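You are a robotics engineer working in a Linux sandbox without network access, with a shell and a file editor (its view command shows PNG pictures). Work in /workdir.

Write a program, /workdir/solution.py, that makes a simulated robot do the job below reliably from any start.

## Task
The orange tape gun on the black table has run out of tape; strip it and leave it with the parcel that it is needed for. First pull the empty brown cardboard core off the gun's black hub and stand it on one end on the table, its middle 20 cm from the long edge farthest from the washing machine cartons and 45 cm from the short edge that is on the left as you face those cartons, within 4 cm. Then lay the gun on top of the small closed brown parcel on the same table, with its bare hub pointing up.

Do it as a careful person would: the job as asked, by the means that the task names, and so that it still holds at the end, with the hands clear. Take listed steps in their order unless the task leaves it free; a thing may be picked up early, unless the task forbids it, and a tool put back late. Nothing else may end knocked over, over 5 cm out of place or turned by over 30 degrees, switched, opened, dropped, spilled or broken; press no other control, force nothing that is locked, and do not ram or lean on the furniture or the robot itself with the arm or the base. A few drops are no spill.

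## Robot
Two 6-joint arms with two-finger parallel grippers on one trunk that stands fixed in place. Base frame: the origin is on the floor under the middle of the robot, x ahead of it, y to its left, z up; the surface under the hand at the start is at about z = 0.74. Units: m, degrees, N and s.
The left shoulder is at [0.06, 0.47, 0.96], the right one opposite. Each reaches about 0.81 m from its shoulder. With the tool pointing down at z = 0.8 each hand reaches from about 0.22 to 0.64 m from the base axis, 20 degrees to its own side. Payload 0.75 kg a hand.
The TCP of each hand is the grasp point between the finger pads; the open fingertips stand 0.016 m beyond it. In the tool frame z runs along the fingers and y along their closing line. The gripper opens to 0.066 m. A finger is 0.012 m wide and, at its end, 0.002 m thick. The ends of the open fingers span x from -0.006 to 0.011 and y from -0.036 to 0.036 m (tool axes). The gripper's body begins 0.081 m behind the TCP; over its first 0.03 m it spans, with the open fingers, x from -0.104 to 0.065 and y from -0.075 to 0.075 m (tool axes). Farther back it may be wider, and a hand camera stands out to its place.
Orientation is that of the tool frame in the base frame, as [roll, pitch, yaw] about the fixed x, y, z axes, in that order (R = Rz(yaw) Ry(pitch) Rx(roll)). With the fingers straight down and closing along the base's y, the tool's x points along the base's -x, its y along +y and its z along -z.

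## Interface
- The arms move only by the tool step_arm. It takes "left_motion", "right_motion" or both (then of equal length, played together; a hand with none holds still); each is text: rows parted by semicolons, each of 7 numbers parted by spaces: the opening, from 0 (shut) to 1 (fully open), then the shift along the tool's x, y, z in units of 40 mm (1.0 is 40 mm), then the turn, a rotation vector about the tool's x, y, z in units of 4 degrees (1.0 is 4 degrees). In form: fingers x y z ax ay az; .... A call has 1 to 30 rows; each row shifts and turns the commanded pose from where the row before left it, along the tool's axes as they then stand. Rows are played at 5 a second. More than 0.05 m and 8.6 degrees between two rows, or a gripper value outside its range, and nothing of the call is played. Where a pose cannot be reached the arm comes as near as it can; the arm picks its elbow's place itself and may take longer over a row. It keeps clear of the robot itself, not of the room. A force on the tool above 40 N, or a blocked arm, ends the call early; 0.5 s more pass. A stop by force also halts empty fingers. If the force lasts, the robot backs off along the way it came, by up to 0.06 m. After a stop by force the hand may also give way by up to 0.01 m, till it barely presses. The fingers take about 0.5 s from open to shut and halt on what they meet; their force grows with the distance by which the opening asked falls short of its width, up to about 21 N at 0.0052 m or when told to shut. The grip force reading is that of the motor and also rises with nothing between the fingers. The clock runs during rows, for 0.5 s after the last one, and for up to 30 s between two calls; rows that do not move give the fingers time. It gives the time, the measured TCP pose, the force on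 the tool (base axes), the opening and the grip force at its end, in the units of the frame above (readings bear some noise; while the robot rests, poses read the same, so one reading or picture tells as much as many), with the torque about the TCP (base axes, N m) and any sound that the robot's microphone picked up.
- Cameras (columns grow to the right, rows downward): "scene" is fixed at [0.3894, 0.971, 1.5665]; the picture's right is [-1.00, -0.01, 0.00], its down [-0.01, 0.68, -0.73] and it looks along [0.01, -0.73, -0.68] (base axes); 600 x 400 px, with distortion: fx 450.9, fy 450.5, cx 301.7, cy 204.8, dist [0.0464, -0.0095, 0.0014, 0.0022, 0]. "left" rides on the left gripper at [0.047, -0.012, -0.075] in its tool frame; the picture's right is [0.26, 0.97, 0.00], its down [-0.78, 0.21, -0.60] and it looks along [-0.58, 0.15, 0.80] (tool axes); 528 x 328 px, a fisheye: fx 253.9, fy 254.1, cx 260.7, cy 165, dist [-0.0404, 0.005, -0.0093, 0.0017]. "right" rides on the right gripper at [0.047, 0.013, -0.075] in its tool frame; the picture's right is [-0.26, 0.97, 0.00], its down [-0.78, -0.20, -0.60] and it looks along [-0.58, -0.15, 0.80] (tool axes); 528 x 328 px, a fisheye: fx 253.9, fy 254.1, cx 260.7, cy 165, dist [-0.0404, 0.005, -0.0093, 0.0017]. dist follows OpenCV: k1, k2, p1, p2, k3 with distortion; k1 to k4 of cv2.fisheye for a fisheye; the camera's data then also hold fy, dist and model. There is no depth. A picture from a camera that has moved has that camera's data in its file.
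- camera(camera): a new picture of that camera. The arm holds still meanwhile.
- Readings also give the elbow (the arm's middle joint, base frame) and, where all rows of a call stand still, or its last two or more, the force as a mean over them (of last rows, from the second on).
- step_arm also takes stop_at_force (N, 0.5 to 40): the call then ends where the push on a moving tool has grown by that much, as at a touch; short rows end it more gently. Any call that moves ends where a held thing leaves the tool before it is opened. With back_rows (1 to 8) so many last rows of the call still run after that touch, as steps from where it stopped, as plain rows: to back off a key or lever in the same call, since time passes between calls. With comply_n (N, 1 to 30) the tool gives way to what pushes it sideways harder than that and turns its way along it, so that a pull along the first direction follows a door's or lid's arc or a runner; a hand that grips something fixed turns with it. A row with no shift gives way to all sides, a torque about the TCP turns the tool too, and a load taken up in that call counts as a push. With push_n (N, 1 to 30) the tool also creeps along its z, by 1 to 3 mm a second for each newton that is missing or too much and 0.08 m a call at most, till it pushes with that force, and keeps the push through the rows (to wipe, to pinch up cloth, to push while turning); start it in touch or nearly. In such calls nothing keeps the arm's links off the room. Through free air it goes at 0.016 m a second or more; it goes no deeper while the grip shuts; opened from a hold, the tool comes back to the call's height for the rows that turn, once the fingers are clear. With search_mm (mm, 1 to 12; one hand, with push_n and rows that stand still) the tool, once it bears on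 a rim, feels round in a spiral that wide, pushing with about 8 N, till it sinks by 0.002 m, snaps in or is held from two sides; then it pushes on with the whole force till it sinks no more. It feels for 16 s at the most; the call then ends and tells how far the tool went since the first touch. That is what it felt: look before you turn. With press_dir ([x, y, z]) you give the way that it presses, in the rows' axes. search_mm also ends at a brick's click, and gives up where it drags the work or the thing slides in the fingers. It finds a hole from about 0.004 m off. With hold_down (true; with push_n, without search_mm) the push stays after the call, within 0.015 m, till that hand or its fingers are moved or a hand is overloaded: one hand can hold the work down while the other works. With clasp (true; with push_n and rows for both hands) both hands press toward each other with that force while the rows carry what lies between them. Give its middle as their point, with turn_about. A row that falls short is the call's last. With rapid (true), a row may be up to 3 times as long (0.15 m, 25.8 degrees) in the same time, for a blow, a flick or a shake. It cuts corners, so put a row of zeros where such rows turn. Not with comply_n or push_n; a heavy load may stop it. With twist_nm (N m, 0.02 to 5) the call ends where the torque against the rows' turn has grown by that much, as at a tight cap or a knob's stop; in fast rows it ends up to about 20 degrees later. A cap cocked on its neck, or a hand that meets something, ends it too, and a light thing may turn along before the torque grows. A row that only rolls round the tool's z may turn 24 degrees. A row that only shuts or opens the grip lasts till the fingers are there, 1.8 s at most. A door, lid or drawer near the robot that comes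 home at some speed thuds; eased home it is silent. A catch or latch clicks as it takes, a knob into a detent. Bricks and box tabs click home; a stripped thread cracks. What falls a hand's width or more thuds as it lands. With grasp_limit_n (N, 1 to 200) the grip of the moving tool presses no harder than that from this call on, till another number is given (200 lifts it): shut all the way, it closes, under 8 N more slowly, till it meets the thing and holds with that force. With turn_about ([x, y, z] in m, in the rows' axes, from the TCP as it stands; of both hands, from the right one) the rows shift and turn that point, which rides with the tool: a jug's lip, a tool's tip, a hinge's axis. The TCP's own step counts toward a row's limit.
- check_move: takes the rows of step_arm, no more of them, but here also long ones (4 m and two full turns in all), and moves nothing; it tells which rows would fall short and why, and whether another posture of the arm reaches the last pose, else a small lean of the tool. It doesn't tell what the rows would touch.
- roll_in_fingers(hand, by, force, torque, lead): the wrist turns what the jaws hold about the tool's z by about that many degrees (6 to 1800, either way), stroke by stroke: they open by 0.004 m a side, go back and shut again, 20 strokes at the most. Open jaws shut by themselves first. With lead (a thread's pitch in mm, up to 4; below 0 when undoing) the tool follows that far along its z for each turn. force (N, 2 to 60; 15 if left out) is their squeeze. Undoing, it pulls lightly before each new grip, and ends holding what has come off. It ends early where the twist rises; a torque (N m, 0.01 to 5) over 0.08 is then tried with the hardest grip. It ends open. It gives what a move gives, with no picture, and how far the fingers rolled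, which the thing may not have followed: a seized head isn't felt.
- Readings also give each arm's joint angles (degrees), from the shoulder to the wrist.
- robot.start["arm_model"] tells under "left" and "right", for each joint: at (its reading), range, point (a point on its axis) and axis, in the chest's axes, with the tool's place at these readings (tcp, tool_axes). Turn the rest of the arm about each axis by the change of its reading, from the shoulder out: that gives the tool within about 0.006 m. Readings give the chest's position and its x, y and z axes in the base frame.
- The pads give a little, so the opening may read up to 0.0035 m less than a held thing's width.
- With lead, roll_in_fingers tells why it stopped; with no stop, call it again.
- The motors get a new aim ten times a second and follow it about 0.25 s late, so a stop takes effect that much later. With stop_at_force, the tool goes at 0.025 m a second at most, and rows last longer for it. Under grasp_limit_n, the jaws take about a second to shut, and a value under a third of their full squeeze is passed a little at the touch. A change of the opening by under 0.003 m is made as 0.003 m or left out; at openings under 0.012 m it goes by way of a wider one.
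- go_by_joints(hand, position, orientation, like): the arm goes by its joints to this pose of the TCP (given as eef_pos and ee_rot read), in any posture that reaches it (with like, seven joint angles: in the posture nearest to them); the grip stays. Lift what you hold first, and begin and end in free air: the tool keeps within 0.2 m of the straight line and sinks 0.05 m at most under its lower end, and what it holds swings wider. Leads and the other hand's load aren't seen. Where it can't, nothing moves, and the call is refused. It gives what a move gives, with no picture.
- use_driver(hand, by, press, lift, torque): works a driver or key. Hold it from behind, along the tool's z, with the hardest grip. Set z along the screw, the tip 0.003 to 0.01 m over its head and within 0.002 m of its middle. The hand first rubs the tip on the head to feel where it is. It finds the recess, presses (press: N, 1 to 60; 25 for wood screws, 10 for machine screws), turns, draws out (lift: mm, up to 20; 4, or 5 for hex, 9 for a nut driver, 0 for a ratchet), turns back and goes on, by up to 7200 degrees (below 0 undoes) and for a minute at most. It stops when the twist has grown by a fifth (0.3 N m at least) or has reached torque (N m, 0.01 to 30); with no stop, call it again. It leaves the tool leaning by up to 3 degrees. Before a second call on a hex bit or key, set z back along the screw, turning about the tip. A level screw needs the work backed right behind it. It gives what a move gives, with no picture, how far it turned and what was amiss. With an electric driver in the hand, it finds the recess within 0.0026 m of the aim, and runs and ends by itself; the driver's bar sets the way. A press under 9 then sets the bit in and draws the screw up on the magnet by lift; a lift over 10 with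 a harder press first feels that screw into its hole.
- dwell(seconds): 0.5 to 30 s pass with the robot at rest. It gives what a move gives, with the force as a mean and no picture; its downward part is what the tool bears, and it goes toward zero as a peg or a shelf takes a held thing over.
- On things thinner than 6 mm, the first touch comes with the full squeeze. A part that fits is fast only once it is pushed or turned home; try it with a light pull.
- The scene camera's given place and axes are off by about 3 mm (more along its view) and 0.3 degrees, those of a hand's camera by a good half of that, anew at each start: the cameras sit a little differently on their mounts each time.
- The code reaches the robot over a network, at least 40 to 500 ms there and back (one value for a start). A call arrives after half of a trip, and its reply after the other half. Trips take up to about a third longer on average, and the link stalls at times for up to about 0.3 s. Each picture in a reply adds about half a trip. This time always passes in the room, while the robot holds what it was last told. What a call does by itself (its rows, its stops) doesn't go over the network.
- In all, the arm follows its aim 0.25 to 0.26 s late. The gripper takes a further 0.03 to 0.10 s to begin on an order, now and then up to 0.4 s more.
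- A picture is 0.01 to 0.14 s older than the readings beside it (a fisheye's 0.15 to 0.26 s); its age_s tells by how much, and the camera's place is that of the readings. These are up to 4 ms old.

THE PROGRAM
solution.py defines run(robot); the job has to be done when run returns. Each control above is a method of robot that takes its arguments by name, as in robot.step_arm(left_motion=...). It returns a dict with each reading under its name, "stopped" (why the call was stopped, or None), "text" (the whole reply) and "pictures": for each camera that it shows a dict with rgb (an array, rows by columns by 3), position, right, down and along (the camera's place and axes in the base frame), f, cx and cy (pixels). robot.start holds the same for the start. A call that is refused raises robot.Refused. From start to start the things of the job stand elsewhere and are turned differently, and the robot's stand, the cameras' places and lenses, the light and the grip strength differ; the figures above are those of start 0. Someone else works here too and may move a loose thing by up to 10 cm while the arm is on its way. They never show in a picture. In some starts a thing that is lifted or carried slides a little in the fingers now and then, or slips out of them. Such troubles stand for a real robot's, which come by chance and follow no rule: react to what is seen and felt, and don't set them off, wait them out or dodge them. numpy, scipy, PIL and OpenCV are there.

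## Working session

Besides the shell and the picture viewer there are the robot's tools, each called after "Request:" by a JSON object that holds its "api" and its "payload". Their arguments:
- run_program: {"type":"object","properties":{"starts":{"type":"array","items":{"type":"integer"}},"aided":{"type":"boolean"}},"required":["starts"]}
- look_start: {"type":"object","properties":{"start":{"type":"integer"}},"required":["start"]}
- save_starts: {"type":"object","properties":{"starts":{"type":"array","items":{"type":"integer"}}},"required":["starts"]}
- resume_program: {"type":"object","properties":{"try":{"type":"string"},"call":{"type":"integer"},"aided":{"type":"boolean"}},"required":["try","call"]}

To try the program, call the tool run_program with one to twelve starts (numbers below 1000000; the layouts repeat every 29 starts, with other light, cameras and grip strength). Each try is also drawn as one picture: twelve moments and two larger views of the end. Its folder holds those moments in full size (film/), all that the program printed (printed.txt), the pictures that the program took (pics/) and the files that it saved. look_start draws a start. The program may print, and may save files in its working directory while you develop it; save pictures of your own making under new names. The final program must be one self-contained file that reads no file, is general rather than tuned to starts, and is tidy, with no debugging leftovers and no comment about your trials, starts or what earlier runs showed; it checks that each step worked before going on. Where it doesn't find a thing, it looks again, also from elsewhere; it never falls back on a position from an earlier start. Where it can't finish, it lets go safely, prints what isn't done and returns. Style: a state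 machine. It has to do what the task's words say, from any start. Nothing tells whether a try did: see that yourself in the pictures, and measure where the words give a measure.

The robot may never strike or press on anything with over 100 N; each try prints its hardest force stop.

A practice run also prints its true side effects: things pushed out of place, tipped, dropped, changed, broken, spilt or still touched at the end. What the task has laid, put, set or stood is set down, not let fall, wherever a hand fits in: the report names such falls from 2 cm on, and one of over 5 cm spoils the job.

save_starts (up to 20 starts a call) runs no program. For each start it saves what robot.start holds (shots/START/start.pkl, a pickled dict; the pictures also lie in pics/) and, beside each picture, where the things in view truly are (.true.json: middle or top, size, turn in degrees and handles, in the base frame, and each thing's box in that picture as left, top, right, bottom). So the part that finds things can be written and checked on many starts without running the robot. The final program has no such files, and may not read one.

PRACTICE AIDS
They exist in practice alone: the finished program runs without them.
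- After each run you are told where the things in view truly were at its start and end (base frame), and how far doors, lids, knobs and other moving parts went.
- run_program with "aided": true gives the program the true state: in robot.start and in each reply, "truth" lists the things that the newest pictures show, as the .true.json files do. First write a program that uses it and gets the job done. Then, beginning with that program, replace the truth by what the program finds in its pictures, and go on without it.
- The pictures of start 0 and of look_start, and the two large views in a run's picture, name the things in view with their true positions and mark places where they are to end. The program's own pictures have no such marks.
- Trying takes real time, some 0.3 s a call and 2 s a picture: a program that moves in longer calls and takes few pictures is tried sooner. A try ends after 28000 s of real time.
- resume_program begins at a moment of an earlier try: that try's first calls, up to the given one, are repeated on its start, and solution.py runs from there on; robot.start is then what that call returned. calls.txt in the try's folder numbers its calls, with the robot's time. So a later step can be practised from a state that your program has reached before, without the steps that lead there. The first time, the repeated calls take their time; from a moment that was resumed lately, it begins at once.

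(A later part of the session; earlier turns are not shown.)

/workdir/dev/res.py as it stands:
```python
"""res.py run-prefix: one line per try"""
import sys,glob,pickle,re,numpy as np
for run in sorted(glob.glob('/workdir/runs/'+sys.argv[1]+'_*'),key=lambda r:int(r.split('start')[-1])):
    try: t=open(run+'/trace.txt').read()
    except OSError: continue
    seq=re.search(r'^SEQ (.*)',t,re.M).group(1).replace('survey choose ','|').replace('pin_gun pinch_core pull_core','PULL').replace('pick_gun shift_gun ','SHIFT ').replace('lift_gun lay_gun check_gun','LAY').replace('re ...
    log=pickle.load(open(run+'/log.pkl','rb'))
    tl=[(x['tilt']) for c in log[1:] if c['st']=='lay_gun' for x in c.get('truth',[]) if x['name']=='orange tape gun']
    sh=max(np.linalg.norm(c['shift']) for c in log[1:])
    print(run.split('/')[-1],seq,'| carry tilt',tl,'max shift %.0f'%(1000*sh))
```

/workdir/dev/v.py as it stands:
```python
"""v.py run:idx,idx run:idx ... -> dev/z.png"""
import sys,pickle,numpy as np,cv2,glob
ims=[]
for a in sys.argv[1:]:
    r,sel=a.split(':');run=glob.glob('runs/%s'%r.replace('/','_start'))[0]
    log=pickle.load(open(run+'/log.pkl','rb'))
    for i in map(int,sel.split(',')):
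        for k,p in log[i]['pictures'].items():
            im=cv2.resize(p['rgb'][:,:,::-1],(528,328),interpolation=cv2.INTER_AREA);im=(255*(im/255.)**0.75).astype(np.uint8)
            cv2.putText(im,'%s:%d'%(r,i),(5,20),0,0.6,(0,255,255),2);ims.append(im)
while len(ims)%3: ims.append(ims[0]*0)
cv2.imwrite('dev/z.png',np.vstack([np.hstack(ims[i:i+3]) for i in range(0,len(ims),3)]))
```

Request:
{"api": "run_program", "payload": {"starts": [5,6,10,11,12,14,18,19], "aided": true}}

```text
start 5: the program ran to its end; ended at 221 s after 111 calls; force stops 1, the hardest at 40 N; side effects: none; picture: runs/019_start5/film.png
truly, at the start (base frame, m): empty tape core middle [0.447, -0.077, 0.783], turned 60.0 degrees; packing table top [0.555, 0.05, 0.74], turned -90.0 degrees; orange tape gun middle [0.537, -0.116, 0.782], turned -90.0 degrees; parcel middle [0.726, 0.201, 0.8], turned -16.0 degrees; orange gun brake knob middle [0.447, -0.078, 0.823], turned to 0.0 degrees (shut 0.0, open 180.0); orange gun hub middle [0.447, -0.079, 0.777], turned to -0.0 degrees (shut 0.0, open 360.0); orange gun wiper middle [0.446, -0.196, 0.782], turned to 0.0 degrees (shut -20.0, open 50.0); orange gun roller middle [0.511, -0.176, 0.782], turned to -0.0 degrees (shut 0.0, open 360.0); orange gun tape guide middle [0.538, -0.158, 0.786], turned to -0.2 degrees (shut 0.0, open 38.0); clear tape roll middle [0.468, -0.312, 0.776], turned -165.0 degrees; third clear tape length middle [0.447, -0.366, 0.776], turned to 0.0 degrees (shut 0.0, open 140.0)
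truly, at the end (base frame, m): empty tape core middle [0.349, 0.2, 0.776], turned 69.0 degrees; packing table top [0.555, 0.05, 0.74], turned -90.0 degrees; orange tape gun middle [0.734, 0.224, 0.902], turned -12.0 degrees; parcel middle [0.729, 0.204, 0.8], turned -17.0 degrees; clear tape roll middle [0.468, -0.312, 0.776], turned -165.0 degrees; third clear tape length middle [0.447, -0.366, 0.776], turned to 0.0 degrees (shut 0.0, open 140.0); fourth clear tape length middle [0.468, -0.37, 0.776], turned to 0.0 degrees (shut 0.0, open 140.0)
truly, parts that move: orange gun brake knob turns from 0 (shut) to 180 (open) degrees: 0 at the start, 0 to 0 on the way, 0 at the end; orange gun hub turns from 0 (shut) to 360 (open) degrees: -0 at the start, -2.9 to -0 on the way, -2.9 at the end; orange gun wiper turns from -20 (shut) to 50 (open) degrees: 0 at the start, -0.1 to 0.1 on the way, -0.1 at the end; orange gun roller turns from 0 (shut) to 360 (open) degrees: -0 at the start, -0.1 to -0 on the way, -0.1 at the end; orange gun tape guide turns from 0 (shut) to 38 (open) degrees: -0.2 at the start, -0.2 to -0.2 on the way, -0.2 at the end; third clear tape length turns from 0 (shut) to 140 (open) degrees: 0 at the start, 0 to 0 on the way, 0 at the end; fourth clear tape length turns from 0 (shut) to 140 (open) degrees: 0 at the start, 0 to 0 on the way, 0 at the end; orange gun hub spring slides from 0 (shut) to 4 (open) mm: 1.6 at the start, -0 to 2.9 on the way, -0 at the end
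Setback in shift_gun: stopped in row 8 (right hand): the force on the tool passed its limit at 40 N (the readings are from after the stop); the commanded pose is now the measured one
Setback in stand_core: stopped in row 7 (left hand): the held thing left the tool; the commanded pose is now the measured one
Done: the core stands on its place and the gun lies on the parcel.

start 6: the program ran to its end; ended at 346 s after 143 calls; force stops 2, the hardest at 40 N; side effects: none; picture: runs/019_start6/film.png
truly, at the start (base frame, m): empty tape core middle [0.397, -0.227, 0.783], turned 60.0 degrees; packing table top [0.505, -0.1, 0.74], turned -90.0 degrees; orange tape gun middle [0.487, -0.266, 0.782], turned -90.0 degrees; parcel middle [0.602, 0.019, 0.8], turned -12.0 degrees; orange gun brake knob middle [0.397, -0.228, 0.823], turned to 0.0 degrees (shut 0.0, open 180.0); orange gun hub middle [0.397, -0.229, 0.777], turned to -0.0 degrees (shut 0.0, open 360.0); orange gun wiper middle [0.396, -0.346, 0.782], turned to 0.0 degrees (shut -20.0, open 50.0); orange gun roller middle [0.461, -0.326, 0.782], turned to -0.0 degrees (shut 0.0, open 360.0); orange gun tape guide middle [0.488, -0.308, 0.786], turned to -0.2 degrees (shut 0.0, open 38.0); clear tape roll middle [0.418, -0.462, 0.776], turned -165.0 degrees
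truly, at the end (base frame, m): empty tape core middle [0.298, 0.054, 0.776], turned 39.0 degrees; packing table top [0.505, -0.1, 0.74], turned -90.0 degrees; orange tape gun middle [0.62, 0.06, 0.902], turned -30.0 degrees; parcel middle [0.602, 0.019, 0.8], turned -12.0 degrees; orange gun hub spring middle [0.524, 0.031, 0.898], slid to -0.0 (shut 0.0, open 0.004); orange gun brake knob middle [0.542, 0.0, 0.942], turned to 0.0 degrees (shut 0.0, open 180.0); clear tape roll middle [0.418, -0.462, 0.776], turned -165.0 degrees; orange gun hub middle [0.542, 0.0, 0.897], turned to 0.3 degrees (shut 0.0, open 360.0)
truly, parts that move: orange gun brake knob turns from 0 (shut) to 180 (open) degrees: 0 at the start, 0 to 0 on the way, 0 at the end; orange gun hub turns from 0 (shut) to 360 (open) degrees: -0 at the start, -1.9 to 0.9 on the way, 0.3 at the end; orange gun wiper turns from -20 (shut) to 50 (open) degrees: 0 at the start, 0 to 0 on the way, -0 at the end; orange gun roller turns from 0 (shut) to 360 (open) degrees: -0 at the start, -0.1 to -0 on the way, -0.1 at the end; orange gun tape guide turns from 0 (shut) to 38 (open) degrees: -0.2 at the start, -0.2 to -0.2 on the way, -0.2 at the end; orange gun hub spring slides from 0 (shut) to 4 (open) mm: 1.6 at the start, -0 to 2.1 on the way, -0 at the end; first clear tape length turns from 0 (shut) to 140 (open) degrees: -0 at the start, -0 to -0 on the way, -0 at the end
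Setback in lift_gun: the gun is not where it was
Setback in lay_gun: stopped in row 4 (left hand): the force on the tool passed its limit at 40 N (the readings are from after the stop); the commanded pose is now the measured one
Setback in lay_gun: stopped in row 7 (left hand): the force on the tool passed its limit at 40 N (the readings are from after the stop); the commanded pose is now the measured one
Done: the core stands on its place and the gun lies on the parcel.

start 10: the program ran to its end; ended at 141 s after 60 calls; force stops 12, the hardest at 40 N; side effects: none; picture: runs/019_start10/film.png
truly, at the start (base frame, m): empty tape core middle [0.447, -0.077, 0.783], turned 60.0 degrees; packing table top [0.555, 0.05, 0.74], turned -90.0 degrees; orange tape gun middle [0.537, -0.116, 0.782], turned -90.0 degrees; parcel middle [0.713, 0.143, 0.8], turned 107.0 degrees; orange gun brake knob middle [0.447, -0.078, 0.823], turned to 0.0 degrees (shut 0.0, open 180.0); orange gun hub middle [0.447, -0.079, 0.777], turned to -0.0 degrees (shut 0.0, open 360.0); orange gun wiper middle [0.446, -0.196, 0.782], turned to 0.0 degrees (shut -20.0, open 50.0); orange gun roller middle [0.511, -0.176, 0.782], turned to -0.0 degrees (shut 0.0, open 360.0); orange gun tape guide middle [0.538, -0.158, 0.786], turned to -0.2 degrees (shut 0.0, open 38.0); clear tape roll middle [0.468, -0.312, 0.776], turned -165.0 degrees; clear tape end middle [0.523, -0.295, 0.776], turned to 0.0 degrees (shut 0.0, open 140.0)
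truly, at the end (base frame, m): empty tape core middle [0.325, -0.004, 0.79], turned 65.0 degrees; packing table top [0.555, 0.05, 0.74], turned -90.0 degrees; orange tape gun middle [0.417, -0.035, 0.782], turned -85.0 degrees; parcel middle [0.713, 0.143, 0.8], turned 107.0 degrees; orange gun wiper middle [0.333, -0.122, 0.782], turned to 0.0 degrees (shut -20.0, open 50.0); orange gun brake knob middle [0.325, -0.005, 0.823], turned to 0.0 degrees (shut 0.0, open 180.0); orange gun roller middle [0.396, -0.097, 0.782], turned to -0.1 degrees (shut 0.0, open 360.0); orange gun hub spring middle [0.339, 0.026, 0.778], slid to 0.0016 (shut 0.0, open 0.004); orange gun tape guide middle [0.422, -0.077, 0.786], turned to -0.2 degrees (shut 0.0, open 38.0); orange gun hub middle [0.324, -0.005, 0.777], turned to 0.6 degrees (shut 0.0, open 360.0); clear tape roll middle [0.468, -0.312, 0.776], turned -165.0 degrees; clear tape end middle [0.523, -0.295, 0.776], turned to 0.0 degrees (shut 0.0, open 140.0); eighth clear tape length middle [0.525, -0.316, 0.776], turned to 0.0 degrees (shut 0.0, open 140.0)
truly, parts that move: orange gun brake knob turns from 0 (shut) to 180 (open) degrees: 0 at the start, 0 to 0 on the way, 0 at the end; orange gun hub turns from 0 (shut) to 360 (open) degrees: -0 at the start, -0 to 0.6 on the way, 0.6 at the end; orange gun wiper turns from -20 (shut) to 50 (open) degrees: 0 at the start, 0 to 0 on the way, 0 at the end; orange gun roller turns from 0 (shut) to 360 (open) degrees: -0 at the start, -0.1 to -0 on the way, -0.1 at the end; orange gun tape guide turns from 0 (shut) to 38 (open) degrees: -0.2 at the start, -0.2 to -0.2 on the way, -0.2 at the end; clear tape end turns from 0 (shut) to 140 (open) degrees: 0 at the start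, 0 to 0 on the way, 0 at the end; eighth clear tape length turns from 0 (shut) to 140 (open) degrees: 0 at the start, 0 to 0 on the way, 0 at the end; orange gun hub spring slides from 0 (shut) to 4 (open) mm: 1.6 at the start, 1.6 to 1.6 on the way, 1.6 at the end
Setback in shift_gun: stopped in row 4 (right hand): the force on the tool passed its limit at 40 N (the readings are from after the stop); the commanded pose is now the measured one
Setback in shift_gun: stopped in row 5 (right hand): the force on the tool passed its limit at 40 N (the readings are from after the stop); the commanded pose is now the measured one
Setback in shift_gun: stopped in row 5 (right hand): the force on the tool passed its limit at 40 N (the readings are from after the stop); the commanded pose is now the measured one
Setback in shift_gun: stopped in row 5 (right hand): the force on the tool passed its limit at 40 N (the readings are from after the stop); the commanded pose is now the measured one
Setback in shift_gun: stopped in row 5 (right hand): the force on the tool passed its limit at 40 N (the readings are from after the stop); the commanded pose is now the measured one
Setback in shift_gun: stopped in row 5 (right hand): the force on the tool passed its limit at 40 N (the readings are from after the stop); the commanded pose is now the measured one
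Setback in shift_gun: stopped in row 5 (right hand): the force on the tool passed its limit at 40 N (the readings are from after the stop); the commanded pose is now the measured one
Setback in shift_gun: stopped in row 5 (right hand): the force on the tool passed its limit at 40 N (the readings are from after the stop); the commanded pose is now the measured one
Setback in shift_gun: stopped in row 5 (right hand): the force on the tool passed its limit at 40 N (the readings are from after the stop); the commanded pose is now the measured one
Setback in shift_gun: stopped in row 5 (right hand): the force on the tool passed its limit at 40 N (the readings are from after the stop); the commanded pose is now the measured one
Setback in shift_gun: stopped in row 5 (right hand): the force on the tool passed its limit at 40 N (the readings are from after the stop); the commanded pose is now the measured one
Setback in shift_gun: stopped in row 5 (right hand): the force on the tool passed its limit at 40 N (the readings are from after the stop); the commanded pose is now the measured one
Setback in pull_core: stopped in row 1 (left hand): the held thing left the tool; the commanded pose is now the measured one
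Not done: the core does not stand on its place.
Not done: the gun does not lie flat on the parcel.

start 11: the program ran to its end; ended at 195 s after 95 calls; force stops 0; side effects: none; picture: runs/019_start11/film.png
truly, at the start (base frame, m): empty tape core middle [0.397, -0.277, 0.783], turned 60.0 degrees; packing table top [0.505, -0.15, 0.74], turned -90.0 degrees; orange tape gun middle [0.487, -0.316, 0.782], turned -90.0 degrees; parcel middle [0.541, 0.135, 0.8], turned 111.0 degrees; orange gun brake knob middle [0.397, -0.278, 0.823], turned to 0.0 degrees (shut 0.0, open 180.0); orange gun hub middle [0.397, -0.279, 0.777], turned to -0.0 degrees (shut 0.0, open 360.0); orange gun wiper middle [0.396, -0.396, 0.782], turned to 0.0 degrees (shut -20.0, open 50.0); orange gun roller middle [0.461, -0.376, 0.782], turned to -0.0 degrees (shut 0.0, open 360.0); orange gun tape guide middle [0.488, -0.358, 0.786], turned to -0.2 degrees (shut 0.0, open 38.0)
truly, at the end (base frame, m): empty tape core middle [0.294, 0.007, 0.776], turned 77.0 degrees; packing table top [0.505, -0.15, 0.74], turned -90.0 degrees; orange tape gun middle [0.559, 0.148, 0.902], turned -12.0 degrees; parcel middle [0.541, 0.135, 0.8], turned 111.0 degrees; orange gun hub spring middle [0.476, 0.091, 0.898], slid to -0.0 (shut 0.0, open 0.004); orange gun brake knob middle [0.503, 0.068, 0.942], turned to 0.0 degrees (shut 0.0, open 180.0); orange gun hub middle [0.503, 0.068, 0.897], turned to 1.2 degrees (shut 0.0, open 360.0); orange gun tape guide middle [0.6, 0.14, 0.905], turned to -0.2 degrees (shut 0.0, open 38.0); clear tape roll middle [0.418, -0.512, 0.776], turned -165.0 degrees; orange gun roller middle [0.612, 0.11, 0.902], turned to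 -0.1 degrees (shut 0.0, open 360.0)
truly, parts that move: orange gun brake knob turns from 0 (shut) to 180 (open) degrees: 0 at the start, 0 to 0 on the way, 0 at the end; orange gun hub turns from 0 (shut) to 360 (open) degrees: -0 at the start, -0.1 to 1.2 on the way, 1.2 at the end; orange gun wiper turns from -20 (shut) to 50 (open) degrees: 0 at the start, -0.1 to 0.1 on the way, -0.1 at the end; orange gun roller turns from 0 (shut) to 360 (open) degrees: -0 at the start, -0.1 to -0 on the way, -0.1 at the end; orange gun tape guide turns from 0 (shut) to 38 (open) degrees: -0.2 at the start, -0.2 to -0.2 on the way, -0.2 at the end; orange gun hub spring slides from 0 (shut) to 4 (open) mm: 1.6 at the start, 0 to 2.3 on the way, -0 at the end
Done: the core stands on its place and the gun lies on the parcel.

start 12: the program ran to its end; ended at 195 s after 94 calls; force stops 0; side effects: none; picture: runs/019_start12/film.png
truly, at the start (base frame, m): empty tape core middle [0.447, -0.177, 0.783], turned 60.0 degrees; packing table top [0.555, -0.05, 0.74], turned -90.0 degrees; orange tape gun middle [0.537, -0.216, 0.782], turned -90.0 degrees; parcel middle [0.673, 0.12, 0.8], turned -56.0 degrees; orange gun brake knob middle [0.447, -0.178, 0.823], turned to 0.0 degrees (shut 0.0, open 180.0); orange gun hub middle [0.447, -0.179, 0.777], turned to -0.0 degrees (shut 0.0, open 360.0); orange gun wiper middle [0.446, -0.296, 0.782], turned to 0.0 degrees (shut -20.0, open 50.0); orange gun roller middle [0.511, -0.276, 0.782], turned to -0.0 degrees (shut 0.0, open 360.0); orange gun tape guide middle [0.538, -0.258, 0.786], turned to -0.2 degrees (shut 0.0, open 38.0); clear tape roll middle [0.468, -0.412, 0.776], turned -165.0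 degrees
truly, at the end (base frame, m): empty tape core middle [0.352, 0.098, 0.776], turned 45.0 degrees; packing table top [0.555, -0.05, 0.74], turned -90.0 degrees; orange tape gun middle [0.662, 0.143, 0.902], turned -3.0 degrees; parcel middle [0.673, 0.12, 0.8], turned -56.0 degrees; clear tape roll middle [0.468, -0.412, 0.776], turned -165.0 degrees; orange gun hub spring middle [0.59, 0.074, 0.898], slid to -0.0 (shut 0.0, open 0.004); orange gun brake knob middle [0.62, 0.055, 0.943], turned to 0.0 degrees (shut 0.0, open 180.0)
truly, parts that move: orange gun brake knob turns from 0 (shut) to 180 (open) degrees: 0 at the start, 0 to 0 on the way, 0 at the end; orange gun hub turns from 0 (shut) to 360 (open) degrees: -0 at the start, -0.2 to 1.4 on the way, 0.6 at the end; orange gun wiper turns from -20 (shut) to 50 (open) degrees: 0 at the start, 0 to 0 on the way, 0 at the end; orange gun roller turns from 0 (shut) to 360 (open) degrees: -0 at the start, -0.1 to -0 on the way, -0.1 at the end; orange gun tape guide turns from 0 (shut) to 38 (open) degrees: -0.2 at the start, -0.2 to -0.2 on the way, -0.2 at the end; orange gun hub spring slides from 0 (shut) to 4 (open) mm: -0 at the start, -0 to -0 on the way, -0 at the end
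Done: the core stands on its place and the gun lies on the parcel.

start 14: the program ran to its end; ended at 868 s after 325 calls; force stops 2, the hardest at 40 N; side effects: spent core tipped; picture: runs/019_start14/film.png
truly, at the start (base frame, m): empty tape core middle [0.447, -0.077, 0.783], turned 60.0 degrees; packing table top [0.555, 0.05, 0.74], turned -90.0 degrees; orange tape gun middle [0.537, -0.116, 0.782], turned -90.0 degrees; parcel middle [0.699, 0.148, 0.8], turned -24.0 degrees; orange gun brake knob middle [0.447, -0.078, 0.823], turned to 0.0 degrees (shut 0.0, open 180.0); orange gun hub middle [0.447, -0.079, 0.777], turned to -0.0 degrees (shut 0.0, open 360.0); orange gun wiper middle [0.446, -0.196, 0.782], turned to 0.0 degrees (shut -20.0, open 50.0); orange gun roller middle [0.511, -0.176, 0.782], turned to -0.0 degrees (shut 0.0, open 360.0); orange gun tape guide middle [0.538, -0.158, 0.786], turned to -0.2 degrees (shut 0.0, open 38.0); clear tape roll middle [0.468, -0.312, 0.776], turned -165.0 degrees; sixth clear tape length middle [0.507, -0.354, 0.776], turned to 0.0 degrees (shut 0.0, open 140.0); fifth clear tape length middle [0.489, -0.365, 0.776], turned to -0.0 degrees (shut 0.0, open 140.0)
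truly, at the end (base frame, m): empty tape core middle [0.265, 0.257, 0.782], turned 22.0 degrees; packing table top [0.555, 0.05, 0.74], turned -90.0 degrees; orange tape gun middle [0.415, -0.034, 0.782], turned -91.0 degrees; parcel middle [0.699, 0.148, 0.8], turned -24.0 degrees; orange gun wiper middle [0.323, -0.113, 0.782], turned to -0.0 degrees (shut -20.0, open 50.0); orange gun brake knob middle [0.326, 0.005, 0.823], turned to 0.0 degrees (shut 0.0, open 180.0); orange gun roller middle [0.389, -0.094, 0.782], turned to -0.1 degrees (shut 0.0, open 360.0); orange gun hub spring middle [0.344, 0.036, 0.778], slid to -0.0 (shut 0.0, open 0.004); orange gun tape guide middle [0.416, -0.076, 0.786], turned to -0.2 degrees (shut 0.0, open 38.0); orange gun hub middle [0.326, 0.005, 0.777], turned to -0.1 degrees (shut 0.0, open 360.0); clear tape roll middle [0.468, -0.312, 0.776], turned -165.0 degrees; fifth clear tape length middle [0.489, -0.365, 0.776], turned to -0.0 degrees (shut 0.0, open 140.0); sixth clear tape length middle [0.507, -0.354, 0.776], turned to 0.0 degrees (shut 0.0, open 140.0)
truly, parts that move: orange gun brake knob turns from 0 (shut) to 180 (open) degrees: 0 at the start, 0 to 0 on the way, 0 at the end; orange gun hub turns from 0 (shut) to 360 (open) degrees: -0 at the start, -0.5 to 0.3 on the way, -0.1 at the end; orange gun wiper turns from -20 (shut) to 50 (open) degrees: 0 at the start, 0 to 0 on the way, -0 at the end; orange gun roller turns from 0 (shut) to 360 (open) degrees: -0 at the start, -0.1 to -0 on the way, -0.1 at the end; orange gun tape guide turns from 0 (shut) to 38 (open) degrees: -0.2 at the start, -0.2 to -0.2 on the way, -0.2 at the end; sixth clear tape length turns from 0 (shut) to 140 (open) degrees: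 0 at the start, 0 to 0 on the way, 0 at the end; fifth clear tape length turns from 0 (shut) to 140 (open) degrees: -0 at the start, -0 to -0 on the way, -0 at the end; orange gun hub spring slides from 0 (shut) to 4 (open) mm: 1.6 at the start, -0 to 1.9 on the way, -0 at the end
Setback in shift_gun: stopped in row 4 (right hand): the force on the tool passed its limit at 40 N (the readings are from after the stop); the commanded pose is now the measured one
Setback in shift_gun: stopped in row 6 (right hand): the force on the tool passed its limit at 40 N (the readings are from after the stop); the commanded pose is now the measured one
Setback in stand_core: stopped in row 8 (left hand): the held thing left the tool; the commanded pose is now the measured one
Setback in pick_core: the core is not where it was
Setback in search: the core is not found
Setback in search: the core is not found
Setback in search: the core is not found
Setback in search: the core is not found
Setback in search: the core is not found
Setback in search: the core is not found
Setback in search: the core is not found
Setback in search: the core is not found
Setback in search: the core is not found
Not done: the core does not stand on its place.
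Not done: the gun does not lie flat on the parcel.

start 18: the program ran to its end; ended at 243 s after 99 calls; force stops 0; side effects: none; picture: runs/019_start18/film.png
truly, at the start (base frame, m): empty tape core middle [0.447, -0.227, 0.783], turned 60.0 degrees; packing table top [0.555, -0.1, 0.74], turned -90.0 degrees; orange tape gun middle [0.537, -0.266, 0.782], turned -90.0 degrees; parcel middle [0.627, 0.033, 0.8], turned -113.0 degrees; orange gun brake knob middle [0.447, -0.228, 0.823], turned to 0.0 degrees (shut 0.0, open 180.0); orange gun hub middle [0.447, -0.229, 0.777], turned to -0.0 degrees (shut 0.0, open 360.0); orange gun wiper middle [0.446, -0.346, 0.782], turned to 0.0 degrees (shut -20.0, open 50.0); orange gun roller middle [0.511, -0.326, 0.782], turned to -0.0 degrees (shut 0.0, open 360.0); orange gun tape guide middle [0.538, -0.308, 0.786], turned to -0.2 degrees (shut 0.0, open 38.0); clear tape roll middle [0.468, -0.462, 0.776], turned -165.0 degrees
truly, at the end (base frame, m): empty tape core middle [0.358, 0.045, 0.776], turned 43.0 degrees; packing table top [0.555, -0.1, 0.74], turned -90.0 degrees; orange tape gun middle [0.625, 0.061, 0.902], turned -28.0 degrees; parcel middle [0.627, 0.033, 0.8], turned -113.0 degrees; orange gun hub spring middle [0.53, 0.03, 0.898], slid to -0.0 (shut 0.0, open 0.004); orange gun brake knob middle [0.549, 0.0, 0.942], turned to 0.0 degrees (shut 0.0, open 180.0); orange gun hub middle [0.55, -0.001, 0.897], turned to 1.1 degrees (shut 0.0, open 360.0); clear tape roll middle [0.468, -0.462, 0.776], turned -165.0 degrees
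truly, parts that move: orange gun brake knob turns from 0 (shut) to 180 (open) degrees: 0 at the start, 0 to 0 on the way, 0 at the end; orange gun hub turns from 0 (shut) to 360 (open) degrees: -0 at the start, -0 to 1.5 on the way, 1.1 at the end; orange gun wiper turns from -20 (shut) to 50 (open) degrees: 0 at the start, 0 to 0 on the way, 0 at the end; orange gun roller turns from 0 (shut) to 360 (open) degrees: -0 at the start, -0.1 to -0 on the way, -0.1 at the end; orange gun tape guide turns from 0 (shut) to 38 (open) degrees: -0.2 at the start, -0.2 to -0.2 on the way, -0.2 at the end; orange gun hub spring slides from 0 (shut) to 4 (open) mm: -0 at the start, -0 to -0 on the way, -0 at the end
Done: the core stands on its place and the gun lies on the parcel.

start 19: the program ran to its end; ended at 749 s after 253 calls; force stops 0; side effects: spent core tipped; spent core was dropped, not set down; picture: runs/019_start19/film.png
truly, at the start (base frame, m): empty tape core middle [0.497, -0.227, 0.783], turned 60.0 degrees; packing table top [0.605, -0.1, 0.74], turned -90.0 degrees; orange tape gun middle [0.587, -0.266, 0.782], turned -90.0 degrees; parcel middle [0.706, 0.178, 0.8], turned 140.0 degrees; orange gun brake knob middle [0.497, -0.228, 0.823], turned to 0.0 degrees (shut 0.0, open 180.0); orange gun hub middle [0.497, -0.229, 0.777], turned to -0.0 degrees (shut 0.0, open 360.0); orange gun wiper middle [0.496, -0.346, 0.782], turned to 0.0 degrees (shut -20.0, open 50.0)
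truly, at the end (base frame, m): empty tape core middle [0.312, -0.056, 0.827], turned 71.0 degrees; packing table top [0.605, -0.1, 0.74], turned -90.0 degrees; orange tape gun middle [0.371, -0.091, 0.782], turned -88.0 degrees; parcel middle [0.706, 0.178, 0.8], turned 140.0 degrees; orange gun wiper middle [0.282, -0.174, 0.782], turned to 0.0 degrees (shut -20.0, open 50.0); orange gun roller middle [0.347, -0.152, 0.782], turned to -0.1 degrees (shut 0.0, open 360.0); orange gun tape guide middle [0.373, -0.133, 0.786], turned to -0.2 degrees (shut 0.0, open 38.0); orange gun hub middle [0.279, -0.056, 0.777], turned to 1.9 degrees (shut 0.0, open 360.0); orange gun hub spring middle [0.296, -0.024, 0.778], slid to -0.0 (shut 0.0, open 0.004)
truly, parts that move: orange gun brake knob turns from 0 (shut) to 180 (open) degrees: 0 at the start, 0 to 0 on the way, 0 at the end; orange gun hub turns from 0 (shut) to 360 (open) degrees: -0 at the start, -1.4 to 2 on the way, 1.9 at the end; orange gun wiper turns from -20 (shut) to 50 (open) degrees: 0 at the start, 0 to 0 on the way, 0 at the end; orange gun roller turns from 0 (shut) to 360 (open) degrees: -0 at the start, -0.1 to -0 on the way, -0.1 at the end; orange gun tape guide turns from 0 (shut) to 38 (open) degrees: -0.2 at the start, -0.2 to -0.2 on the way, -0.2 at the end; sixth clear tape length turns from 0 (shut) to 140 (open) degrees: 0 at the start, 0 to 0 on the way, 0 at the end; orange gun hub spring slides from 0 (shut) to 4 (open) mm: 1.6 at the start, -0 to 3.9 on the way, -0 at the end; first clear tape length turns from 0 (shut) to 140 (open) degrees: -0 at the start, -0 to -0 on the way, -0 at the end
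Setback in stand_core: stopped in row 8 (left hand): the held thing left the tool; the commanded pose is now the measured one
Setback in search: the core is not found
Setback in search: the core is not found
Setback in pick_core: the core is not where it was
Setback in search: the core is not found
Setback in pick_core: the core is not where it was
Setback in pick_core: the core is not where it was
Setback in search: the core is not found
Setback in search: the core is not found
Setback in search: the core is not found
Setback in pick_core: the core is not where it was
Setback in search: the core is not found
Setback in pick_core: the core is not where it was
Not done: the core does not stand on its place.
Not done: the gun does not lie flat on the parcel.
```

```bash
cd /workdir; python3 dev/res.py 019 | cut -c1-250; for s in 5 14 19; do echo "#### $s"; sed -n '/== pull_core/,$p' runs/019_start$s/trace.txt | grep -v "locate \(parcel\|roll\|gun\)" | head -40 | cut -c1-180; done; sed -n '/== pinch_core/,$p' runs/019_start10/trace.txt | cut -c1-180
```

```text
019_start5 |pick_gun shift_gun! shift_gun |PULL stand_core! |pick_core stand_core |LAY |finish | carry tilt [28] max shift 13
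019_start6 |SHIFT |PULL stand_core |LAY |lift_gun! |lift_gun choose lift_gun lay_gun! lay_gun! lay_gun check_gun |finish | carry tilt [4, 1, 3] max shift 25
019_start10 |pick_gun shift_gun! shift_gun! shift_gun! shift_gun! shift_gun! shift_gun! shift_gun! shift_gun! shift_gun! shift_gun! shift_gun! shift_gun! shift_gun |PULL! give_up clear_hands | carry tilt [] max shift 8
019_start11 |SHIFT |PULL stand_core |LAY |finish | carry tilt [28] max shift 11
019_start12 |SHIFT |PULL stand_core |LAY |finish | carry tilt [11] max shift 8
019_start14 |pick_gun shift_gun! shift_gun! shift_gun |PULL stand_core! survey search choose pick_core stand_core survey search choose pick_core! survey search! survey search! survey search! survey search! survey search! survey search! survey search!
019_start18 |SHIFT |PULL stand_core |LAY |finish | carry tilt [4] max shift 16
019_start19 |SHIFT |PULL stand_core! survey search! survey search! |pick_core! survey search! |pick_core! |pick_core! survey search! survey search! survey search! |pick_core! survey search! |pick_core! give_up clear_hands | carry tilt [] max shift 9
#### 5
== pull_core t100 call 46 shift [ -7.3 -10.3  -0.2]
     hold left 0.0031 [304.   19.8 833.8] F [ -1.6   2.2 -11.2]
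     hold left 0.0031 [304.5  19.2 844.2] F [  9.8 -17.2  -8.1]
     hold left 0.0031 [304.1  20.  858.5] F [  1.8   1.1 -11. ]
     hold left 0.0031 [303.9  18.8 870.9] F [  2.5   0.2 -11.5]
     hold left 0.0031 [301.4  15.5 890.1] F [ 1.7 -0.1 -9.1]
     hold left 0.0031 [304.6  17.3 904.3] F [ 0.1 -0.5 -9.9]
     hold left 0.0031 [303.7  19.7 918.7] F [ 1.4 -2.  -9.1]
     hold left 0.0031 [304.2  18.2 930.6] F [ 0.6 -1.  -9. ]
     set_opening right (0,) w 0.0 [ 387.  -100.2  843.8] F [-3.  -4.8 20.3]
== stand_core t113 call 56 shift [ -7.3 -10.3  -0.2]
     plan_core_place 0.00
     plan_stand 0.02
   STOP 121.9 stopped in row 7 (left hand): the held thing left the tool; the commanded pose is now the measured one
   SETBACK stopped in row 7 (left hand): the held thing left the tool; the commanded pose is now the measured one
== recover t122 call 59 shift [ -7.3 -10.3  -0.2]
== clear_hands t122 call 59 shift [ -7.3 -10.3  -0.2]
     set_opening left (0.022,) w 0.022 [307.4 103.5 957.4] F [ 3.8 -6.2  3. ]
== survey t125 call 61 shift [ -7.3 -10.3  -0.2]
  pic 12 scene t129 ('core', [0.335, 0.096, 0.776], 69.0, 0) ('gun', [0.431, -0.033, 0.782], -85.0, 0) ('parcel', [0.726, 0.201, 0.8], -16.0, 0)
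      locate core [330.1  89.  739.8] yaw -0 tilt 0.0 m0.96 s0.54 c0.47 ok
      locate core* [331.2 189.  782.1] yaw -89 tilt 0.0 m0.95 s0.58 c0.41 ok
   cpu 4.7
== choose t129 call 63 shift [ -7.3 -10.3  -0.2]
     spot_risk 0.23
== pick_core t129 call 63 shift [ -7.3 -10.3  -0.2]
     plan_take_core 0.02
  pic 13 left t138 ('core', [0.335, 0.096, 0.776], 69.0, 0) ('gun', [0.431, -0.033, 0.782], -85.0, 0) ('parcel', [0.726, 0.201, 0.8], -16.0, 0)
      locate core [333.   94.  740.9] yaw 0 tilt 0.5 m1.00 s0.81 c0.35 ok
  pic 14 scene t138 ('core', [0.335, 0.096, 0.776], 69.0, 0) ('gun', [0.431, -0.033, 0.782], -85.0, 0) ('parcel', [0.726, 0.201, 0.8], -16.0, 0)
      relocate core [330.8  89.1 739.8] yaw -0 tilt 0.0 m0.88 s0.50 c0.00 ok
  pic 15 left t141 ('core', [0.335, 0.096, 0.776], 69.0, 0) ('gun', [0.431, -0.033, 0.782], -85.0, 0) ('parcel', [0.726, 0.201, 0.8], -16.0, 0)
      track core [333.4  95.2 739.4] yaw 0 tilt 0.2 m1.00 s0.58 c0.00 ok
     lower left [-0.3 -0.7  0.3] F [-0.1 -0.8  5.2] q [-48.  30.  94.  -2.  55. -17.]
     set_opening left (0,) w 0.0035 [356.9 127.3 818.4] F [ 2.9 -4.2  7.3]
     hold left 0.0035 [356.9 127.3 818.4] F [ 2.9 -4.2  7.3]
     hold left 0.0035 [357.1 126.1 839.5] F [-1.  -0.4 -9.3]
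== stand_core t146 call 72 shift [ -7.3 -10.3  -0.2]
     plan_core_place 0.00
     plan_stand 0.01
#### 14
== pull_core t101 call 43 shift [1.5 7.5 0.6]
     hold left 0.0032 [296.9  24.7 836.3] F [  4.5 -10.8 -11.4]
     hold left 0.0032 [296.3  26.  846.7] F [ 13.2 -24.  -10. ]
     hold left 0.0032 [296.   25.7 861. ] F [  0.2   1.8 -11.5]
     hold left 0.0032 [296.8  24.2 877.1] F [  0.6   3.6 -10.3]
     hold left 0.0032 [296.2  21.7 894.7] F [ 0.   1.9 -8.5]
     hold left 0.0032 [296.3  25.2 908. ] F [-1.   0.4 -8.1]
     hold left 0.0032 [296.8  23.7 922.4] F [-1.4  1.2 -9.1]
     hold left 0.0032 [296.7  24.2 929.9] F [-1.2  1.  -9.1]
     set_opening right (0,) w 0.0 [358.8 -92.6 840.7] F [-6.5 -5.3 25.3]
== stand_core t115 call 53 shift [1.5 7.5 0.6]
     plan_core_place 0.00
     plan_stand 0.02
   STOP 121.6 stopped in row 8 (left hand): the held thing left the tool; the commanded pose is now the measured one
   SETBACK stopped in row 8 (left hand): the held thing left the tool; the commanded pose is now the measured one
== recover t122 call 55 shift [1.5 7.5 0.6]
== clear_hands t122 call 55 shift [1.5 7.5 0.6]
     set_opening left (0.022,) w 0.022 [299.3  53.8 951. ] F [-1.8  0.4 -1.7]
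== survey t125 call 57 shift [1.5 7.5 0.6]
  pic 12 scene t130 ('core', [0.357, 0.107, 0.783], -14.0, 90) ('gun', [0.415, -0.034, 0.782], -91.0, 0) ('parcel', [0.699, 0.148, 0.8], -24.0, 0)
      locate core [267.7  -7.  740.6] yaw 0 tilt 0.0 m0.30 s0.30 c0.22 BAD
      locate core* [307.4  99.2 782.9] yaw -145 tilt 0.0 m0.00 s0.00 c0.40 BAD
   cpu 4.7
== search t130 call 59 shift [1.5 7.5 0.6]
  pic 13 left t136 ('core', [0.357, 0.107, 0.783], -14.0, 90) ('gun', [0.415, -0.034, 0.782], -91.0, 0) ('parcel', [0.699, 0.148, 0.8], -24.0, 0)
      locate core [951.5 378.3 734.7] yaw -0 tilt 1.3 m0.25 s0.25 c0.25 BAD
      locate core* [354.2  70.5 781.5] yaw 77 tilt 0.2 m0.52 s0.52 c0.43 BAD
  pic 14 left t143 ('core', [0.357, 0.107, 0.783], -14.0, 90) ('gun', [0.415, -0.034, 0.782], -91.0, 0) ('parcel', [0.699, 0.148, 0.8], -24.0, 0)
      locate core [964.9 464.4 741. ] yaw -0 tilt 0.4 m0.16 s0.16 c0.41 BAD
      locate core* [930.8 594.2 782.9] yaw -50 tilt 0.0 m0.00 s0.00 c0.46 BAD
  pic 15 left t147 ('core', [0.357, 0.107, 0.783], -14.0, 90) ('gun', [0.415, -0.034, 0.782], -91.0, 0) ('parcel', [0.699, 0.148, 0.8], -24.0, 0)
      locate core [948.9 367.9 744.7] yaw -0 tilt 2.5 m0.29 s0.29 c0.28 BAD
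      locate core* [420.6 -33.8 786.1] yaw 172 tilt 0.9 m0.33 s0.33 c0.48 BAD
  pic 16 left t152 ('core', [0.357, 0.107, 0.783], -14.0, 90) ('gun', [0.415, -0.034, 0.782], -91.0, 0) ('parcel', [0.699, 0.148, 0.8], -24.0, 0)
      locate core [940.3 235.2 738.7] yaw -0 tilt 1.6 m0.21 s0.21 c0.28 BAD
      locate core* [941.7 197.1 782.9] yaw 80 tilt 0.0 m0.00 s0.00 c0.40 BAD
  pic 17 left t160 ('core', [0.357, 0.107, 0.783], -14.0, 90) ('gun', [0.415, -0.034, 0.782], -91.0, 0) ('parcel', [0.699, 0.148, 0.8], -24.0, 0)
      locate core [358.9 165.1 741. ] yaw -0 tilt 0.7 m0.29 s0.29 c0.34 BAD
      locate core* [358.9  90.9 773.8] yaw 78 tilt 1.6 m0.93 s0.93 c0.60 ok
   cpu 10.8
#### 19
== pull_core t100 call 39 shift [3.2 1.2 0.2]
     hold left 0.0032 [284.1 -12.6 835.2] F [ 3.2 -6.9 -8.3]
     hold left 0.0032 [284.9 -13.5 843.5] F [  0.6  -1.5 -10.8]
     hold left 0.0033 [284.6 -13.8 858.5] F [  0.4   0.2 -10.3]
     hold left 0.0033 [285.3 -14.7 870.9] F [ -0.4  -0.1 -11.3]
     hold left 0.0033 [287.2 -16.2 892.4] F [-0.7 -0.2 -8.2]
     hold left 0.0032 [287.  -14.9 906. ] F [ 0.3 -0.2 -8.4]
     hold left 0.0032 [285.5 -14.9 919.1] F [ 1.  -0.7 -7.5]
     hold left 0.0032 [285.5 -15.3 930.7] F [ 0.2  0.1 -8. ]
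     set_opening right (0,) w 0.0 [ 324.4 -154.5  844. ] F [-0.1 -3.4 20.1]
== stand_core t114 call 49 shift [3.2 1.2 0.2]
     plan_core_place 0.04
     plan_stand 0.03
   STOP 121.2 stopped in row 8 (left hand): the held thing left the tool; the commanded pose is now the measured one
   SETBACK stopped in row 8 (left hand): the held thing left the tool; the commanded pose is now the measured one
== recover t121 call 51 shift [3.2 1.2 0.2]
== clear_hands t121 call 51 shift [3.2 1.2 0.2]
     set_opening left (0.022,) w 0.0221 [301.5   1.2 962.5] F [ 4.5 -7.7  2.9]
== survey t128 call 53 shift [3.2 1.2 0.2]
  pic 12 scene t140 ('core', [0.312, -0.056, 0.827], 71.0, 42) ('gun', [0.371, -0.091, 0.782], -88.0, 0) ('parcel', [0.706, 0.178, 0.8], 140.0, 0)
      locate core [259.7  21.5 740.2] yaw 0 tilt 0.0 m0.43 s0.43 c0.39 BAD
      locate core* [272.2 -22.1 782.5] yaw 105 tilt 0.0 m0.00 s0.00 c0.72 BAD
   cpu 5.0
== search t140 call 56 shift [3.2 1.2 0.2]
  pic 13 left t146 ('core', [0.312, -0.056, 0.827], 71.0, 42) ('gun', [0.371, -0.091, 0.782], -88.0, 0) ('parcel', [0.706, 0.178, 0.8], 140.0, 0)
      locate core [610.1 492.1 739.9] yaw -0 tilt 0.6 m0.23 s0.20 c0.27 BAD
      locate core* [652.3 482.9 784.2] yaw 154 tilt 0.2 m0.32 s0.20 c0.51 BAD
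  pic 14 left t154 ('core', [0.312, -0.056, 0.827], 71.0, 42) ('gun', [0.371, -0.091, 0.782], -88.0, 0) ('parcel', [0.706, 0.178, 0.8], 140.0, 0)
      locate core [540.  466.4 741.2] yaw -0 tilt 0.4 m0.52 s0.19 c0.24 BAD
      locate core* [276.4 474.1 782.5] yaw 145 tilt 0.0 m0.00 s0.00 c0.50 BAD
  pic 15 left t159 ('core', [0.312, -0.056, 0.827], 71.0, 42) ('gun', [0.371, -0.091, 0.782], -88.0, 0) ('parcel', [0.706, 0.178, 0.8], 140.0, 0)
      locate core [314.  -92.4 739.2] yaw 0 tilt 0.5 m0.43 s0.23 c0.23 BAD
      locate core* [730.  474.5 783.1] yaw 139 tilt 0.6 m0.00 s0.00 c0.45 BAD
  pic 16 left t164 ('core', [0.312, -0.056, 0.827], 71.0, 42) ('gun', [0.371, -0.091, 0.782], -88.0, 0) ('parcel', [0.706, 0.178, 0.8], 140.0, 0)
      locate core [816.2 212.2 734.6] yaw -0 tilt 1.5 m0.30 s0.30 c0.31 BAD
      locate core* [783.5 453.2 781. ] yaw 140 tilt 0.2 m0.28 s0.28 c0.39 BAD
  pic 17 left t171 ('core', [0.312, -0.056, 0.827], 71.0, 42) ('gun', [0.371, -0.091, 0.782], -88.0, 0) ('parcel', [0.706, 0.178, 0.8], 140.0, 0)
      locate core [905.4 225.2 737.9] yaw 0 tilt 1.3 m0.24 s0.23 c0.24 BAD
      locate core* [827.3 132.7 781.5] yaw 80 tilt 0.1 m0.12 s0.07 c0.36 BAD
  pic 18 right t177 ('core', [0.312, -0.056, 0.827], 71.0, 42) ('gun', [0.371, -0.091, 0.782], -88.0, 0) ('parcel', [0.706, 0.178, 0.8], 140.0, 0)
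== pinch_core t114 call 45 shift [ 5.4 -1.  -1.4]
  pic 10 left t114 ('core', [0.324, 0.0, 0.782], 61.0, 0) ('gun', [0.415, -0.037, 0.782], -89.0, 0) ('parcel', [0.713, 0.143, 0.8], 107.0, 0)
      locate gun [322.6   0.4 744.3] yaw 2 tilt 0.1 m0.83 s0.46 c0.53 ok
      locate gun* [322.4   0.4 744.5] yaw 2 tilt 16.8 m0.83 s0.46 c0.37 BAD
  pic 11 left t118 ('core', [0.324, 0.0, 0.782], 61.0, 0) ('gun', [0.415, -0.036, 0.782], -89.0, 0) ('parcel', [0.713, 0.143, 0.8], 107.0, 0)
      track core [323.1   2.1 751.6] yaw 2 tilt 0.1 m0.92 s0.64 c0.00 ok
     lower left [ 0.7 -1.1 -0.6] F [ 1.6 -3.7  5.9] q [-63.  37.  79.   1.  62.  70.]
     set_opening left (0,) w 0.0032 [291.4  24.9 829.6] F [-7.6 13.2  3.2]
     hold left 0.0032 [291.4  24.9 829.6] F [-7.6 13.2  3.2]
== pull_core t123 call 52 shift [ 5.4 -1.  -1.4]
     hold left 0.005 [291.3  25.4 840.1] F [ -0.7  -0.6 -11.9]
   STOP 125.5 stopped in row 1 (left hand): the held thing left the tool; the commanded pose is now the measured one
   SETBACK stopped in row 1 (left hand): the held thing left the tool; the commanded pose is now the measured one
== give_up t126 call 54 shift [ 5.4 -1.  -1.4]
== clear_hands t126 call 54 shift [ 5.4 -1.  -1.4]
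     set_opening left (0.022,) w 0.022 [291.4  25.  843.1] F [ 1.4 -3.6  1. ]
     set_opening right (0.022,) w 0.0198 [361.2 -94.4 847.9] F [-7.2 -3.4 23.2]
SEQ survey choose pick_gun shift_gun! recover shift_gun! recover shift_gun! recover shift_gun! recover shift_gun! recover shift_gun! recover shift_gun! recover shift_gun! recover s
```

```bash
cd /workdir; sed -n '/pic 17 left/,$p' runs/019_start14/trace.txt | grep -v "locate \(parcel\|roll\|gun\)" | head -52 | cut -c1-170; python3 dev/v.py 019/14:12,17,18,19,20,21,22 019/19:12,14
```

```text
  pic 17 left t160 ('core', [0.357, 0.107, 0.783], -14.0, 90) ('gun', [0.415, -0.034, 0.782], -91.0, 0) ('parcel', [0.699, 0.148, 0.8], -24.0, 0)
      locate core [358.9 165.1 741. ] yaw -0 tilt 0.7 m0.29 s0.29 c0.34 BAD
      locate core* [358.9  90.9 773.8] yaw 78 tilt 1.6 m0.93 s0.93 c0.60 ok
   cpu 10.8
== choose t160 call 69 shift [1.5 7.5 0.6]
     spot_risk 0.21
== pick_core t164 call 70 shift [1.5 7.5 0.6]
     plan_take_core 0.49
  pic 18 left t169 ('core', [0.357, 0.107, 0.783], -14.0, 90) ('gun', [0.415, -0.034, 0.782], -91.0, 0) ('parcel', [0.699, 0.148, 0.8], -24.0, 0)
      locate core* [343.4  80.1 771.6] yaw 74 tilt 2.7 m1.00 s0.44 c0.17 ok
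  pic 19 scene t169 ('core', [0.357, 0.107, 0.783], -14.0, 90) ('gun', [0.415, -0.034, 0.782], -91.0, 0) ('parcel', [0.699, 0.148, 0.8], -24.0, 0)
  pic 20 left t172 ('core', [0.357, 0.107, 0.783], -14.0, 90) ('gun', [0.415, -0.034, 0.782], -91.0, 0) ('parcel', [0.699, 0.148, 0.8], -24.0, 0)
      track core* [343.8  74.9 770.4] yaw 77 tilt 1.4 m0.74 s0.55 c0.00 ok
     lower left [ 0.7 -0.2 -0.1] F [-10.1   6.9   5.9] q [-29.  33. 115. -66.  53. -59.]
     set_opening left (0,) w 0.0038 [327.2 157.2 790.9] F [-4.9  3.9  5.1]
     hold left 0.0038 [327.2 157.2 790.9] F [-4.9  3.9  5.1]
     hold left 0.0038 [324.8 158.5 812.8] F [11.  -5.2 -9.4]
== stand_core t179 call 80 shift [1.5 7.5 0.6]
     plan_core_place 0.00
     plan_stand 0.26
  pic 21 scene t190 ('core', [0.389, 0.179, 0.795], -174.0, 52) ('gun', [0.415, -0.034, 0.782], -91.0, 0) ('parcel', [0.699, 0.148, 0.8], -24.0, 0)
     hold left 0.0041 [366.9 174.6 845. ] F [ 7.1 -5.5 14.4]
     lower left [-15.3  -7.8  28. ] F [ 8.1 -8.  16.7] q [ -24.   28.  108.  -55.   61. -174.]
     set_opening left (0.024,) w 0.0243 [363.3 182.  832.7] F [ 0.5 -2.5  6. ]
== survey t198 call 94 shift [1.5 7.5 0.6]
  pic 22 scene t206 ('core', [0.339, 0.219, 0.782], -71.0, 90) ('gun', [0.415, -0.034, 0.782], -91.0, 0) ('parcel', [0.699, 0.148, 0.8], -24.0, 0)
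      locate core [265.8  -1.6 740.6] yaw 0 tilt 0.0 m0.33 s0.33 c0.23 BAD
      locate core* [198.7   7.2 782.9] yaw 46 tilt 0.0 m0.24 s0.24 c0.34 BAD
   cpu 4.5
== search t206 call 97 shift [1.5 7.5 0.6]
  pic 23 left t212 ('core', [0.339, 0.219, 0.782], -71.0, 90) ('gun', [0.415, -0.034, 0.782], -91.0, 0) ('parcel', [0.699, 0.148, 0.8], -24.0, 0)
      locate core [681.3 601.6 742. ] yaw -0 tilt 0.3 m0.49 s0.11 c0.23 BAD
      locate core* [902.7 610.6 782.8] yaw 124 tilt 0.2 m0.00 s0.00 c0.46 BAD
  pic 24 left t219 ('core', [0.339, 0.219, 0.782], -71.0, 90) ('gun', [0.415, -0.034, 0.782], -91.0, 0) ('parcel', [0.699, 0.148, 0.8], -24.0, 0)
      locate core [902.2 447.5 737.8] yaw -0 tilt 1.5 m0.28 s0.28 c0.35 BAD
      locate core* [825.2 485.  783.9] yaw -83 tilt 0.1 m0.16 s0.16 c0.45 BAD
  pic 25 left t223 ('core', [0.339, 0.219, 0.782], -71.0, 90) ('gun', [0.415, -0.034, 0.782], -91.0, 0) ('parcel', [0.699, 0.148, 0.8], -24.0, 0)
      locate core [962.  374.4 741.1] yaw 0 tilt 0.7 m0.24 s0.24 c0.27 BAD
      locate core* [423.3 -41.2 780.5] yaw 173 tilt 0.1 m0.27 s0.27 c0.45 BAD
  pic 26 left t228 ('core', [0.339, 0.219, 0.782], -71.0, 90) ('gun', [0.415, -0.034, 0.782], -91.0, 0) ('parcel', [0.699, 0.148, 0.8], -24.0, 0)
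      locate core [932.5 240.7 741.6] yaw 0 tilt 1.1 m0.29 s0.29 c0.31 BAD
      locate core* [924.6 203.8 782.9] yaw 75 tilt 0.0 m0.00 s0.00 c0.40 BAD
  pic 27 left t235 ('core', [0.339, 0.219, 0.782], -71.0, 90) ('gun', [0.415, -0.034, 0.782], -91.0, 0) ('parcel', [0.699, 0.148, 0.8], -24.0, 0)
      locate core [343.6 238.6 743.3] yaw 0 tilt 2.3 m0.31 s0.31 c0.26 BAD
      locate core* [359.1 201.5 774.2] yaw 113 tilt 2.3 m0.92 s0.92 c0.59 ok
   cpu 9.6
== choose t235 call 107 shift [1.5 7.5 0.6]
     spot_risk 0.21
== pick_core t239 call 108 shift [1.5 7.5 0.6]
     plan_take_core 0.63
  pic 28 left t246 ('core', [0.339, 0.219, 0.782], -71.0, 90) ('gun', [0.415, -0.034, 0.782], -91.0, 0) ('parcel', [0.699, 0.148, 0.8], -24.0, 0)
      locate core* [379.  197.2 792.6] yaw 137 tilt 5.6 m0.19 s0.17 c0.27 BAD
```

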